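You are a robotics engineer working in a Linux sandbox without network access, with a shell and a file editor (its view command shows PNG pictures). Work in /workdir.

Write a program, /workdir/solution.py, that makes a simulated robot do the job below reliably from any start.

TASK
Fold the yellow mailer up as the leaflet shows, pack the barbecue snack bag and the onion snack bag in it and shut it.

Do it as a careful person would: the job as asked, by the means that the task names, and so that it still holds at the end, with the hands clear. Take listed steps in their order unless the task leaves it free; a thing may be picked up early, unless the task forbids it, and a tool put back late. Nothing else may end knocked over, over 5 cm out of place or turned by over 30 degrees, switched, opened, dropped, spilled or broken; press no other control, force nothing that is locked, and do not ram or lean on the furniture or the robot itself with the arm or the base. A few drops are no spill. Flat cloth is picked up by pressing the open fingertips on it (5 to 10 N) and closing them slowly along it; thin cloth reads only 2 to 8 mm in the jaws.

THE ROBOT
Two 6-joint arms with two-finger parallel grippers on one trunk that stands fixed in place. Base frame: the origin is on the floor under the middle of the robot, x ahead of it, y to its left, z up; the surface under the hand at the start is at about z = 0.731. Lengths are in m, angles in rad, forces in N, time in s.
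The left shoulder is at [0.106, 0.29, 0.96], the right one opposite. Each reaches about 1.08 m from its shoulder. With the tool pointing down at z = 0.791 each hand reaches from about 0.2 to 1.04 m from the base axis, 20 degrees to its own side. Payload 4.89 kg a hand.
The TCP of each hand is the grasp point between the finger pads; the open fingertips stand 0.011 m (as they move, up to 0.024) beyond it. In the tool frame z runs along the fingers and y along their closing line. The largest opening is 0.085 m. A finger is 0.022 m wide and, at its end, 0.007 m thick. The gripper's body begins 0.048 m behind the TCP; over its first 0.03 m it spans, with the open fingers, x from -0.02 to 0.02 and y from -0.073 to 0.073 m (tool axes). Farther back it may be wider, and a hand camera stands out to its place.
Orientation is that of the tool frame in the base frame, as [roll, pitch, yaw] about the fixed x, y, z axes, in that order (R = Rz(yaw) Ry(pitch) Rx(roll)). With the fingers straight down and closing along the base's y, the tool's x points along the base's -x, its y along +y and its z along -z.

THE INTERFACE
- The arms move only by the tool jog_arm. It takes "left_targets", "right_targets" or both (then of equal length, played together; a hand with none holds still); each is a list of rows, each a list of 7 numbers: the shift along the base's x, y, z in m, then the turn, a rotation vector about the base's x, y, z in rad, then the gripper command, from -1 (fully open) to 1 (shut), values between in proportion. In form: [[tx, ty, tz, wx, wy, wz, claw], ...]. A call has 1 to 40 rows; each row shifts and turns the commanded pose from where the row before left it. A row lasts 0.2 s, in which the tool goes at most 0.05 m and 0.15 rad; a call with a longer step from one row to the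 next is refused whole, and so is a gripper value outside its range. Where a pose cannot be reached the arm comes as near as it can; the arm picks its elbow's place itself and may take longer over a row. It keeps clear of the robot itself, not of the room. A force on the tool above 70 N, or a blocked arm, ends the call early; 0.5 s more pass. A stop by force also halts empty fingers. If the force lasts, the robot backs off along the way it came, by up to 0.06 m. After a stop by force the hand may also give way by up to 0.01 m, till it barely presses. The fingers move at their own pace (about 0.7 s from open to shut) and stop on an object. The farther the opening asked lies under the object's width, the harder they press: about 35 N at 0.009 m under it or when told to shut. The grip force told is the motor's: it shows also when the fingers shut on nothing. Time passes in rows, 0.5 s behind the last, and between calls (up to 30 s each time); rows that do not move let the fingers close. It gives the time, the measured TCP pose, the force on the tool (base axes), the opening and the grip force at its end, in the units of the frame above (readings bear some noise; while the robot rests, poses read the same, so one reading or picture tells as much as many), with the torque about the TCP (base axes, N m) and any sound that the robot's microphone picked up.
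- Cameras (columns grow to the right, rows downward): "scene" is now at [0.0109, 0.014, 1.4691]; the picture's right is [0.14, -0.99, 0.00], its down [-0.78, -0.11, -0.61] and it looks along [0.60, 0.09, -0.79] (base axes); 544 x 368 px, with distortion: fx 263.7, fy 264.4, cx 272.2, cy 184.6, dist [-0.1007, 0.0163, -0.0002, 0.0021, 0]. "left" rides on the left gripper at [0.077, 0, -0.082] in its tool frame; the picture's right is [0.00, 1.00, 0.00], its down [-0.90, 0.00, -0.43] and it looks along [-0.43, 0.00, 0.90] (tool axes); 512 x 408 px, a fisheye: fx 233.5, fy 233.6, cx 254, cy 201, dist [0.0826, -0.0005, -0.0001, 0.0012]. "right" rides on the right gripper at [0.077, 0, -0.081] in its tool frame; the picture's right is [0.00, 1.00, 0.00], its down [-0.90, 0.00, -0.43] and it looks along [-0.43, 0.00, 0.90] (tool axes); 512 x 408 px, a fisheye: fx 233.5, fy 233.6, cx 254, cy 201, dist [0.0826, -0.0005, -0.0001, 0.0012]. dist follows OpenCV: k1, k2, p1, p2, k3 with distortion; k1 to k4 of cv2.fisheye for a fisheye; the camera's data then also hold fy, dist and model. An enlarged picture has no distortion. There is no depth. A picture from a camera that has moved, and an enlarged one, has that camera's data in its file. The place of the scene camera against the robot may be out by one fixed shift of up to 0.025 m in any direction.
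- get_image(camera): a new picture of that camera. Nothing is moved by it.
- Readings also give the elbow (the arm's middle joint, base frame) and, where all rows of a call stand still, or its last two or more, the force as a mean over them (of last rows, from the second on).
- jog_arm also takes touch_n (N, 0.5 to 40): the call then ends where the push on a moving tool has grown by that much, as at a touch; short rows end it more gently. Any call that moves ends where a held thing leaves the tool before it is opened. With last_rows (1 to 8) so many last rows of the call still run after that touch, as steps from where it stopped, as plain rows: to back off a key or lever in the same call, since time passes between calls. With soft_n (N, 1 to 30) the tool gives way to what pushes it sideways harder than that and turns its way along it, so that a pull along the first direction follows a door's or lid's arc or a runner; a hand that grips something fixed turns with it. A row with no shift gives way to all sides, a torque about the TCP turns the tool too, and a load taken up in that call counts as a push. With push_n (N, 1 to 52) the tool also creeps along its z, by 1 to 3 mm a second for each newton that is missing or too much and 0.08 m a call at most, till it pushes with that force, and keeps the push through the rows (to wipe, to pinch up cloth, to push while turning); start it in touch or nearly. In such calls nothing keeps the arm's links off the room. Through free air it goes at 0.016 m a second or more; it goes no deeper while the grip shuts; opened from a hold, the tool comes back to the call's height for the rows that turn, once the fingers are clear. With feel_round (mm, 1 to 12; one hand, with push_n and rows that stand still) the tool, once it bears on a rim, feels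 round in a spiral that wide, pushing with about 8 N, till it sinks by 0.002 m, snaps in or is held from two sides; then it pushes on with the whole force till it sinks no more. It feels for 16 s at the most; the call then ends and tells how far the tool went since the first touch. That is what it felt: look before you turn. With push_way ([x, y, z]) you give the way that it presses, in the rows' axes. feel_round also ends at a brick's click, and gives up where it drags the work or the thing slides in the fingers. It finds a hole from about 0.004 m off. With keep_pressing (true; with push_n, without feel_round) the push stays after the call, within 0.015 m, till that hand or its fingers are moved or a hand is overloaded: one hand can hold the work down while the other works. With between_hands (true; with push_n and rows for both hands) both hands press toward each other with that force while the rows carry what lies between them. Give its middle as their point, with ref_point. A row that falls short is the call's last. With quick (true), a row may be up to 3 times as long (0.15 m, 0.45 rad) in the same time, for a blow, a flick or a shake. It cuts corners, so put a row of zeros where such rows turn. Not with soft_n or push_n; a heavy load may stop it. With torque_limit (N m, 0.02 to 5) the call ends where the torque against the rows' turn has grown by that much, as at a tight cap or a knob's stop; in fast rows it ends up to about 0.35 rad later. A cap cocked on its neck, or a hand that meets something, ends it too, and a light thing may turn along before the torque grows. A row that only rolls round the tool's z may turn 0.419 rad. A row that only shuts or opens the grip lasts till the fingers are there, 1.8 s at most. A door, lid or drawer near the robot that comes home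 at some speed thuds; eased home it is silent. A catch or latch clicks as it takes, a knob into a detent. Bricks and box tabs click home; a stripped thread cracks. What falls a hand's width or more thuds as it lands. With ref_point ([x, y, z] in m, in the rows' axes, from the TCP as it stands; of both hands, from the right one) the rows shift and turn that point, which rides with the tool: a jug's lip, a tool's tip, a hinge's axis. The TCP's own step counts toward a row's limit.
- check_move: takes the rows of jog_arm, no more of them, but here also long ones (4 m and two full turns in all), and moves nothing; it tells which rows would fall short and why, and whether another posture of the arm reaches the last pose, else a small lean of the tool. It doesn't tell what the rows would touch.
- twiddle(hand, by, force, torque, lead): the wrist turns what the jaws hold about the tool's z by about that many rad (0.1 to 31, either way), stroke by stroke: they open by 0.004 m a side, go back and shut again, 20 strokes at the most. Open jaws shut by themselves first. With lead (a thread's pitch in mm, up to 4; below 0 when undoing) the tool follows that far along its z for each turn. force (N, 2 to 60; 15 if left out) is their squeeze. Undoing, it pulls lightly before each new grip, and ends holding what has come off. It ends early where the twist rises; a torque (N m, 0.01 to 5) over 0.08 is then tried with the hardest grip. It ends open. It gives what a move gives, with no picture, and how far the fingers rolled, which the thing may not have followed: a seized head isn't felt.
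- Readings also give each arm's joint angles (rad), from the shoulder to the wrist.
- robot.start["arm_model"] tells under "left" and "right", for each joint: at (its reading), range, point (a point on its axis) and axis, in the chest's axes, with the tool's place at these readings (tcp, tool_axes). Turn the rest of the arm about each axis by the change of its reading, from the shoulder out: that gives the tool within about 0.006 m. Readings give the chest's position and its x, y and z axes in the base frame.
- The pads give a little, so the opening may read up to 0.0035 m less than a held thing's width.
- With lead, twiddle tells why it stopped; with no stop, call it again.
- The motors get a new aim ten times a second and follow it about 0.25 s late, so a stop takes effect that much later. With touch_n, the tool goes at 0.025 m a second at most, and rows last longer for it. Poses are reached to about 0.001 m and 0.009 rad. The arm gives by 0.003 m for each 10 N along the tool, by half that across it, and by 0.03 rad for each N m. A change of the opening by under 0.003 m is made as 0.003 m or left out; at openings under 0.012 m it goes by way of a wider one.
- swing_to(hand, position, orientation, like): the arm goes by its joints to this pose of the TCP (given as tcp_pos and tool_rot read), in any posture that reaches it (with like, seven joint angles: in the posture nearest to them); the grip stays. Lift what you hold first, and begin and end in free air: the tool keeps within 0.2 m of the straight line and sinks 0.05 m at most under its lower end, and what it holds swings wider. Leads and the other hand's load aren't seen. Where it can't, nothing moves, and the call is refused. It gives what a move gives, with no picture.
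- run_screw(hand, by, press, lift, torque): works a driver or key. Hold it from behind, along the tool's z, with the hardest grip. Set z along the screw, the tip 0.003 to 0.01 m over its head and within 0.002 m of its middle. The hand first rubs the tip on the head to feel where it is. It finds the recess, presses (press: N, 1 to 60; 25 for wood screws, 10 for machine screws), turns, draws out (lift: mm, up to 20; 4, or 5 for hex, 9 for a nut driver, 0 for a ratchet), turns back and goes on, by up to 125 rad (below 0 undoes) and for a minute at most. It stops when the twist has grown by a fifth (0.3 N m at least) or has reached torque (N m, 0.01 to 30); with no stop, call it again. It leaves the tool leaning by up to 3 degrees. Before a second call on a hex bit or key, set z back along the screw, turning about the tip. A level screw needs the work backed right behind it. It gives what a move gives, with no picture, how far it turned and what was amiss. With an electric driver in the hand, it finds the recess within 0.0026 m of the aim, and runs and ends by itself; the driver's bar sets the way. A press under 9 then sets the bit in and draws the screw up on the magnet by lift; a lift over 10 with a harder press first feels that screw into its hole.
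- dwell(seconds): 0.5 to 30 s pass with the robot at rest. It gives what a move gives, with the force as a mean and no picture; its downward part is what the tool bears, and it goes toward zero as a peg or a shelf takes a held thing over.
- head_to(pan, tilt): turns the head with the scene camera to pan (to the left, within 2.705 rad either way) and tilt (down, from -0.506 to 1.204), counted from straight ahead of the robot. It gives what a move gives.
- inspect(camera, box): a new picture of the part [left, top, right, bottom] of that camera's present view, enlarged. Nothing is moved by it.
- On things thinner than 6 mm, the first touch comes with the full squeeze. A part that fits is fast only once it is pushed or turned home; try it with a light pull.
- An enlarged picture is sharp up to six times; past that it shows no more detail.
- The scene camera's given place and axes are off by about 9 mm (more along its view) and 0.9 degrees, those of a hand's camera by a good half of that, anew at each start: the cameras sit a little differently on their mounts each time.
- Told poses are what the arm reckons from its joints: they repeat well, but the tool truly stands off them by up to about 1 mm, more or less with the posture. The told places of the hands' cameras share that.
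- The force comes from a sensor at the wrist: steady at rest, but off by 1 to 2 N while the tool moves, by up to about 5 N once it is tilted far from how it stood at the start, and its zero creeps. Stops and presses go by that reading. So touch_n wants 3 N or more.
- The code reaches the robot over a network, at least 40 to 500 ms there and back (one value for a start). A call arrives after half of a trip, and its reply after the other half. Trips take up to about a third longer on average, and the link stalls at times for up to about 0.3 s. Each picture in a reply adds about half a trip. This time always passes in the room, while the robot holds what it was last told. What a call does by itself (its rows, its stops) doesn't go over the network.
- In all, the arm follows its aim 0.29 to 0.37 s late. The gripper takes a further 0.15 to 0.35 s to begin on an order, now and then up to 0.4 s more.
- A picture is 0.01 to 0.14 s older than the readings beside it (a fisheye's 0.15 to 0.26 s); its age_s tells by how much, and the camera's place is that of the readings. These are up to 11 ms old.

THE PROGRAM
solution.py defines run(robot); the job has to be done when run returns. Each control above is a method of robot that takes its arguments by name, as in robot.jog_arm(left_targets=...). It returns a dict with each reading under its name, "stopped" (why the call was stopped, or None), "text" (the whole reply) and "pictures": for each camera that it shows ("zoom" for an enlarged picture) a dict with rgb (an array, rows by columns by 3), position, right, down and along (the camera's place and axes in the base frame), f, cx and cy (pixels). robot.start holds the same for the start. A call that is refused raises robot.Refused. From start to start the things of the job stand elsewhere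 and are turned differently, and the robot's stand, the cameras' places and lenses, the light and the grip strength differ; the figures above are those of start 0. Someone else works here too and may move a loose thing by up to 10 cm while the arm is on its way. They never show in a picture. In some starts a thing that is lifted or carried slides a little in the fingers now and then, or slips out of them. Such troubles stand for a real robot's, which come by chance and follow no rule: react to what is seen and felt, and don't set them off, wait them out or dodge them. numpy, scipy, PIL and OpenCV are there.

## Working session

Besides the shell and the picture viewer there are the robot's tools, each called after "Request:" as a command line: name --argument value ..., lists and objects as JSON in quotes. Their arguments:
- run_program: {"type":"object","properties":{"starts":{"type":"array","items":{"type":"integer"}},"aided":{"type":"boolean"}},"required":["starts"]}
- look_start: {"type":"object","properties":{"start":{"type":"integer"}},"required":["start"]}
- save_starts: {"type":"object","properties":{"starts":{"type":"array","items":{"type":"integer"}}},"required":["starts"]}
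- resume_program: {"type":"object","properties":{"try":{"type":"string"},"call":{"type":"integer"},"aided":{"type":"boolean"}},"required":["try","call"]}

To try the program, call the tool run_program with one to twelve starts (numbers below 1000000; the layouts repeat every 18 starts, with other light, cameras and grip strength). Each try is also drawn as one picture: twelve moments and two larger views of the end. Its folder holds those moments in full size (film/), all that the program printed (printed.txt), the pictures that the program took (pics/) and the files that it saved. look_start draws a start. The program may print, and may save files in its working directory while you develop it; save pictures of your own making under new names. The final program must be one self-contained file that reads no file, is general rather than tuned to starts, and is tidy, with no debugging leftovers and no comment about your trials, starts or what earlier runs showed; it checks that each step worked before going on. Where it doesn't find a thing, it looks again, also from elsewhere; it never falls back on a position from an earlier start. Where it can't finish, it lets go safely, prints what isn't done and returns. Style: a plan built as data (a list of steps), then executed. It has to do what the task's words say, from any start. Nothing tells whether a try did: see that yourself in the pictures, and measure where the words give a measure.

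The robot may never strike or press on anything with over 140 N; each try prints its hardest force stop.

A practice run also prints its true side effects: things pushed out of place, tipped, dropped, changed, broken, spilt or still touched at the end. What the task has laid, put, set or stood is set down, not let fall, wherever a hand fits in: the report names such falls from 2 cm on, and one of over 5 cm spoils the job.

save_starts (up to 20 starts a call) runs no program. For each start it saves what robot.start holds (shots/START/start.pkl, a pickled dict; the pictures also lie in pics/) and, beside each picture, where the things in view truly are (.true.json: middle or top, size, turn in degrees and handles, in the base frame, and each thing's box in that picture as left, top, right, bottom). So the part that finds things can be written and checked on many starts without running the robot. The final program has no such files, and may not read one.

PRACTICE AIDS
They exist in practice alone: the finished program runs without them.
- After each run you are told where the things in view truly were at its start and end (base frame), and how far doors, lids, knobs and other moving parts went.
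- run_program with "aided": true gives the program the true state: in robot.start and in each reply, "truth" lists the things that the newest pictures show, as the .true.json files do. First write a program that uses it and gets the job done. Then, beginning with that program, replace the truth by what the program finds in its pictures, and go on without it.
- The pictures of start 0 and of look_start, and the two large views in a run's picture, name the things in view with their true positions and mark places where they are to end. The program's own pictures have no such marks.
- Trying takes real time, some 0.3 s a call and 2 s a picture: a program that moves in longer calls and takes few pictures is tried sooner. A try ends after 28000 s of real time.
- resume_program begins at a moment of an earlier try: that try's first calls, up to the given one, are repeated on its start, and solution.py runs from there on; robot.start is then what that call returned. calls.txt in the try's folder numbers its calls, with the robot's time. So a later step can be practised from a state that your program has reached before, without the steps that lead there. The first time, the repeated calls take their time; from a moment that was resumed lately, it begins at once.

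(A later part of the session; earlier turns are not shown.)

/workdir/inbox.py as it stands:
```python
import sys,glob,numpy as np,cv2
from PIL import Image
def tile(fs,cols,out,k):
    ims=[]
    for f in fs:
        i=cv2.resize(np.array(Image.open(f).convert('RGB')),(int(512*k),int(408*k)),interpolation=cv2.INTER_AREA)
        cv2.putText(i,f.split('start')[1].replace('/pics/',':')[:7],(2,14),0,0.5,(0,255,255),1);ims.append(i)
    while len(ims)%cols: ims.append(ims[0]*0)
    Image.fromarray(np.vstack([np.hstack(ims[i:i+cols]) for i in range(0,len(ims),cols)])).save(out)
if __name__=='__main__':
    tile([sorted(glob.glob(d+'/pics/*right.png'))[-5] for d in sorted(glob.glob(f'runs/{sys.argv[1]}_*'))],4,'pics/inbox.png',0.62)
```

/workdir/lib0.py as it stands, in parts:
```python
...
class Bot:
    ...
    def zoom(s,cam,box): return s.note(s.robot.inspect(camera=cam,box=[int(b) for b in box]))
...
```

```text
truly, at the end (base frame, m): yellow mailer middle [0.682, 0.181, 0.722], turned -110.0 degrees; wooden bag holder middle [0.655, -0.185, 0.745], turned 135.0 degrees; yellow mailer left wall top middle [0.71, 0.26, 0.794], turned to 88.2 degrees (shut 90.0, open 0.0); yellow mailer left front ear middle [0.68, 0.27, 0.757], turned to 89.5 degrees (shut 90.0, open 0.0); yellow mailer left outer wall middle [0.711, 0.262, 0.759], turned to 89.6 degrees (shut 90.0, open 0.0); yellow mailer left lid wing middle [0.709, 0.254, 0.765], turned to 89.2 degrees (shut 90.0, open 0.0); yellow mailer left inner wall middle [0.709, 0.257, 0.759], turned to 91.2 degrees (shut 90.0, open 0.0); yellow mailer lid middle [0.682, 0.181, 0.792], turned to 91.1 degrees (shut 90.0, open 0.0); bag spout middle [0.801, -0.422, 0.754], turned -100.0 degrees; yellow mailer front wall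 middle [0.629, 0.2, 0.758], turned to 89.3 degrees (shut 90.0, open 0.0); yellow mailer tuck flap middle [0.63, 0.199, 0.757], turned to 88.6 degrees (shut 90.0, open 0.0); yellow mailer back wall middle [0.734, 0.162, 0.758], turned to 91.0 degrees (shut 90.0, open 0.0); spacer sleeve middle [0.843, -0.501, 0.789], turned -100.0 degrees; yellow mailer right wall top middle [0.653, 0.102, 0.794], turned to 88.2 degrees (shut 90.0, open 0.0); yellow mailer right outer wall middle [0.653, 0.1, 0.759], turned to 89.6 degrees (shut 90.0, open 0.0); yellow mailer right lid wing middle [0.656, 0.108, 0.765], turned to 89.3 degrees (shut 90.0, open 0.0)
truly, parts that move: yellow mailer front wall turns from 90 (shut) to 0 (open) degrees: 0 at the start, 0 to 149.6 on the way, 89.3 at the end; yellow mailer left front ear turns from 90 (shut) to 0 (open) degrees: -0 at the start, -27.7 to 148.8 on the way, 89.5 at the end; yellow mailer right front ear turns from 90 (shut) to 0 (open) degrees: -0 at the start, -27.7 to 146.8 on the way, 89.5 at the end; yellow mailer left outer wall turns from 90 (shut) to 0 (open) degrees: -0 at the start, -0 to 90.3 on the way, 89.6 at the end; yellow mailer right outer wall turns from 90 (shut) to 0 (open) degrees: -0 at the start, -0 to 90.3 on the way, 89.6 at the end; yellow mailer left wall top turns from 90 (shut) to 0 (open) degrees: 0 at the start, 0 to 104.1 on the way, 88.2 at the end; yellow mailer right inner wall turns from 90 (shut) to 0 (open) degrees: 0 at the start, 0 to 102.9 on the way, 91.3 at the end; yellow mailer right lid wing turns from 90 (shut) to 0 (open) degrees: 0 at the start, -0.3 to 154.5 on the way, 89.3 at the end
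The mailer is folded up, packed and shut.

start 243: the program ran to its end; ended at 912 s after 387 calls; force stops 0; side effects: none; picture: runs/094_start243/film.png
truly, at the start (base frame, m): yellow mailer middle [0.584, 0.203, 0.738], turned -128.0 degrees; barbecue snack bag middle [0.599, -0.165, 0.804], turned 33.0 degrees; yellow mailer inside top [0.588, 0.2, 0.739], turned -128.0 degrees; onion snack bag middle [0.563, -0.11, 0.804], turned 33.0 degrees; wooden bag holder middle [0.581, -0.137, 0.761], turned 33.0 degrees; yellow mailer left inner wall middle [0.706, 0.359, 0.738], turned to 0.0 degrees (shut 90.0, open 0.0); yellow mailer left wall top middle [0.683, 0.329, 0.738], turned to 0.0 degrees (shut 90.0, open 0.0); bag spout middle [0.663, -0.335, 0.77], turned -102.0 degrees; yellow mailer right lid wing middle [0.665, 0.008, 0.738], turned to 0.0 degrees (shut 90.0, open 0.0); yellow mailer left outer wall middle [0.659, 0.299, 0.738], turned to -0.0 degrees (shut 90.0, open 0.0); yellow mailer left front ear middle [0.58, 0.344, 0.738], turned to -0.0 degrees (shut 90.0, open 0.0); yellow mailer right inner wall middle [0.463, 0.046, 0.738], turned to 0.0 degrees (shut 90.0, open 0.0); yellow mailer right back ear middle [0.589, 0.062, 0.738], turned to 0.0 degrees (shut 90.0, open 0.0); yellow mailer right wall top middle [0.486, 0.076, 0.738], turned to 0.0 degrees (shut 90.0, open 0.0); yellow mailer left back ear middle [0.722, 0.233, 0.738], turned to 0.0 degrees (shut 90.0, open 0.0); yellow mailer right outer wall middle [0.51, 0.106, 0.738], turned to -0.0 degrees (shut 90.0, open 0.0)
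truly, at the end (base frame, m): yellow mailer left wall top middle [0.64, 0.27, 0.81], turned to 88.1 degrees (shut 90.0, open 0.0); wooden bag holder middle [0.581, -0.137, 0.761], turned 33.0 degrees; yellow mailer left lid wing middle [0.637, 0.264, 0.781], turned to 89.2 degrees (shut 90.0, open 0.0); yellow mailer left outer wall middle [0.642, 0.271, 0.775], turned to 89.6 degrees (shut 90.0, open 0.0); yellow mailer left inner wall middle [0.639, 0.267, 0.775], turned to 91.3 degrees (shut 90.0, open 0.0); bag spout middle [0.663, -0.335, 0.77], turned -102.0 degrees; yellow mailer front wall middle [0.546, 0.234, 0.774], turned to 89.3 degrees (shut 90.0, open 0.0); yellow mailer tuck flap middle [0.548, 0.232, 0.773], turned to 88.6 degrees (shut 90.0, open 0.0); yellow mailer lid middle [0.592, 0.201, 0.808], turned to 91.1 degrees (shut 90.0, open 0.0); spacer sleeve middle [0.703, -0.415, 0.805], turned -102.0 degrees; yellow mailer back wall middle [0.638, 0.169, 0.774], turned to 91.0 degrees (shut 90.0, open 0.0); ring arm middle [0.599, -0.524, 0.745], turned -12.0 degrees; yellow mailer right wall top middle [0.544, 0.133, 0.81], turned to 89.6 degrees (shut 90.0, open 0.0); yellow mailer right front ear middle [0.518, 0.151, 0.773], turned to 89.5 degrees (shut 90.0, open 0.0); yellow mailer right lid wing middle [0.548, 0.137, 0.781], turned to 89.3 degrees (shut 90.0, open 0.0); yellow mailer right inner wall middle [0.546, 0.135, 0.775], turned to 89.8 degrees (shut 90.0, open 0.0)
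truly, parts that move: yellow mailer left inner wall turns from 90 (shut) to 0 (open) degrees: 0 at the start, 0 to 106.6 on the way, 91.3 at the end; yellow mailer left wall top turns from 90 (shut) to 0 (open) degrees: 0 at the start, 0 to 103.6 on the way, 88.1 at the end; yellow mailer right lid wing turns from 90 (shut) to 0 (open) degrees: 0 at the start, -0.1 to 154.8 on the way, 89.3 at the end; yellow mailer left outer wall turns from 90 (shut) to 0 (open) degrees: -0 at the start, -0 to 90.3 on the way, 89.6 at the end; yellow mailer left front ear turns from 90 (shut) to 0 (open) degrees: -0 at the start, -27.4 to 146.9 on the way, 89.5 at the end; yellow mailer right inner wall turns from 90 (shut) to 0 (open) degrees: 0 at the start, 0 to 102.6 on the way, 89.8 at the end; yellow mailer right back ear turns from 90 (shut) to 0 (open) degrees: 0 at the start, -11.4 to 151.7 on the way, 89.5 at the end; yellow mailer right wall top turns from 90 (shut) to 0 (open) degrees: 0 at the start, 0 to 104.1 on the way, 89.6 at the end
The mailer is folded up, packed and shut.
```

```bash
cd /workdir && cmp solution.py old/solution_094.py && echo "same file as run 094"; ls z_extra.py 2>&1; grep -c -e pickle -e truth -e 'LOG(' -e 'open(' solution.py; grep -n '#' solution.py | grep -v -e '-----' | cut -c1-140; cat runs/094_*/printed.txt | sort | uniq -c; python3 inbox.py 094 && python3 - <<'E'
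import glob
from inbox import tile
tile([sorted(glob.glob(d+'/pics/*zoom.png'))[-1] for d in sorted(glob.glob('runs/094_*'))],4,'pics/shut094.png',0.62)
E
```

```text
same file as run 094
ls: cannot access 'z_extra.py': No such file or directory
0
616:    # The lid stops at the rim, and there it hides all its cut edges.
645:    # The top's front face gives two steps; the edge is the inner one.
653:# Each function takes the crease angles and gives a list of moves, the first of them through free air.
654:# Card springs back, so a panel is folded well past its goal and kept there for some seconds.
973:                # Springy card that leaves a finger ends a call, too; what a hand really holds is checked elsewhere.
1008:# From these distances behind the table's edge on, the arms keep above these heights.
1080:        # Once a side wall is rolled in, the front wall stays square.
1533:        # A standing bag may topple under the fingers.
1664:# Where a step can be done: the least gap to the holder, the yaws, and for a yaw the distances from the table's edge.
1671:# A step brings the mailer to a place of its site with room for its motions and the further ones, and does its work.
1672:# The goal of a fold gives the range in which each of its creases has to come to rest.
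     12 The mailer is folded up, packed and shut.
```

View /workdir/pics/inbox.png

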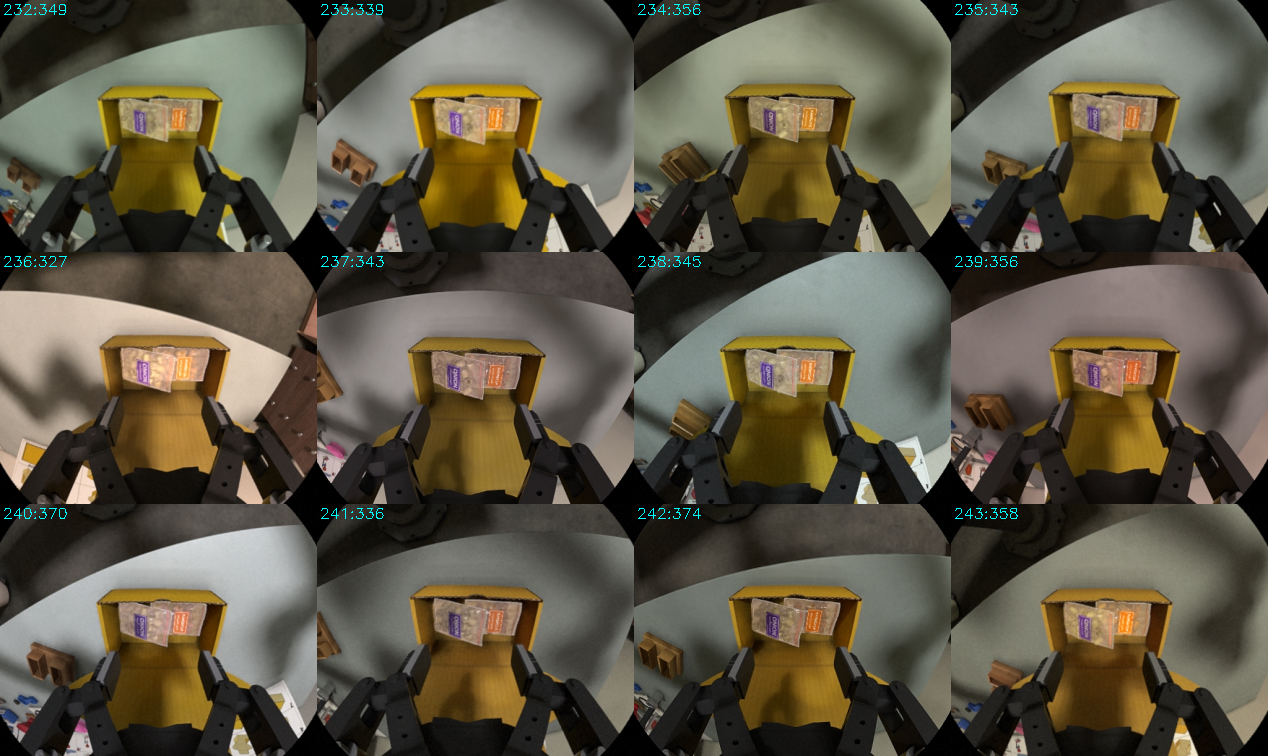

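View /workdir/pics/shut094.png

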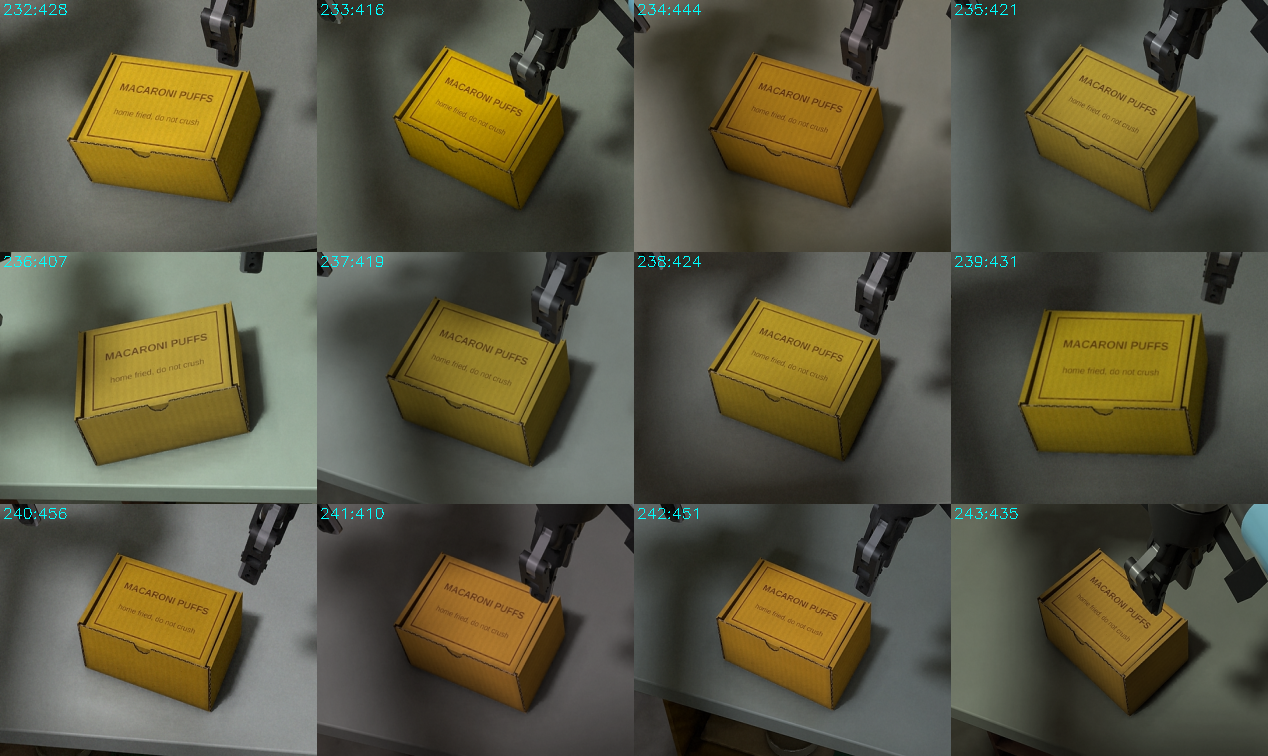

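```bash
cd /workdir && for d in runs/*/; do if [ ! -f $d/log.txt ] && grep -q -e 'folded up, packed' -e 'Not done' $d/printed.txt 2>/dev/null; then echo "$(basename $d): $(sort $d/printed.txt | uniq -c | cut -c7-90 | tr '\n' '|')"; fi; done | grep -v -e '^091' -e '^094' | cut -c1-330
```

```text
080_start200: 1 The mailer is folded up, packed and shut.|
080_start201: 1 The mailer is folded up, packed and shut.|1 pack the onion snack bag: the bag has slipped out|1 raise the back wall: the card has not come to its angle|
080_start202: 1 The mailer is folded up, packed and shut.|1 pack the barbecue snack bag: the bag has slipped out|
080_start203: 1 The mailer is folded up, packed and shut.|1 roll the left side wall in and lock it: the mailer does not come to its place|
080_start204: 1 The mailer is folded up, packed and shut.|
080_start205: 1 The mailer is folded up, packed and shut.|
080_start206: 1 The mailer is folded up, packed and shut.|1 raise the back wall: the card has not come to its angle|
080_start207: 1 The mailer is folded up, packed and shut.|
080_start208: 1 The mailer is folded up, packed and shut.|
080_start209: 1 The mailer is folded up, packed and shut.|
084_start210: 1 The mailer is folded up, packed and shut.|
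084_start211: 1 The mailer is folded up, packed and shut.|
084_start212: 1 The mailer is folded up, packed and shut.|1 pack the barbecue snack bag: the bag has slipped out|
084_start213: 1 The mailer is folded up, packed and shut.|
084_start214: 1 The mailer is folded up, packed and shut.|1 pack the barbecue snack bag: the bag has slipped out|
084_start215: 1 Not done: pack the barbecue snack bag; pack the onion snack bag; fold the right wi|1 pack the barbecue snack bag: the bag has slipped out|5 pack the barbecue snack bag: the fallen bag is not to be seen|
084_start216: 1 The mailer is folded up, packed and shut.|
084_start217: 1 The mailer is folded up, packed and shut.|1 pack the onion snack bag: the bag has slipped out|
084_start218: 1 The mailer is folded up, packed and shut.|
084_start219: 1 The mailer is folded up, packed and shut.|
```

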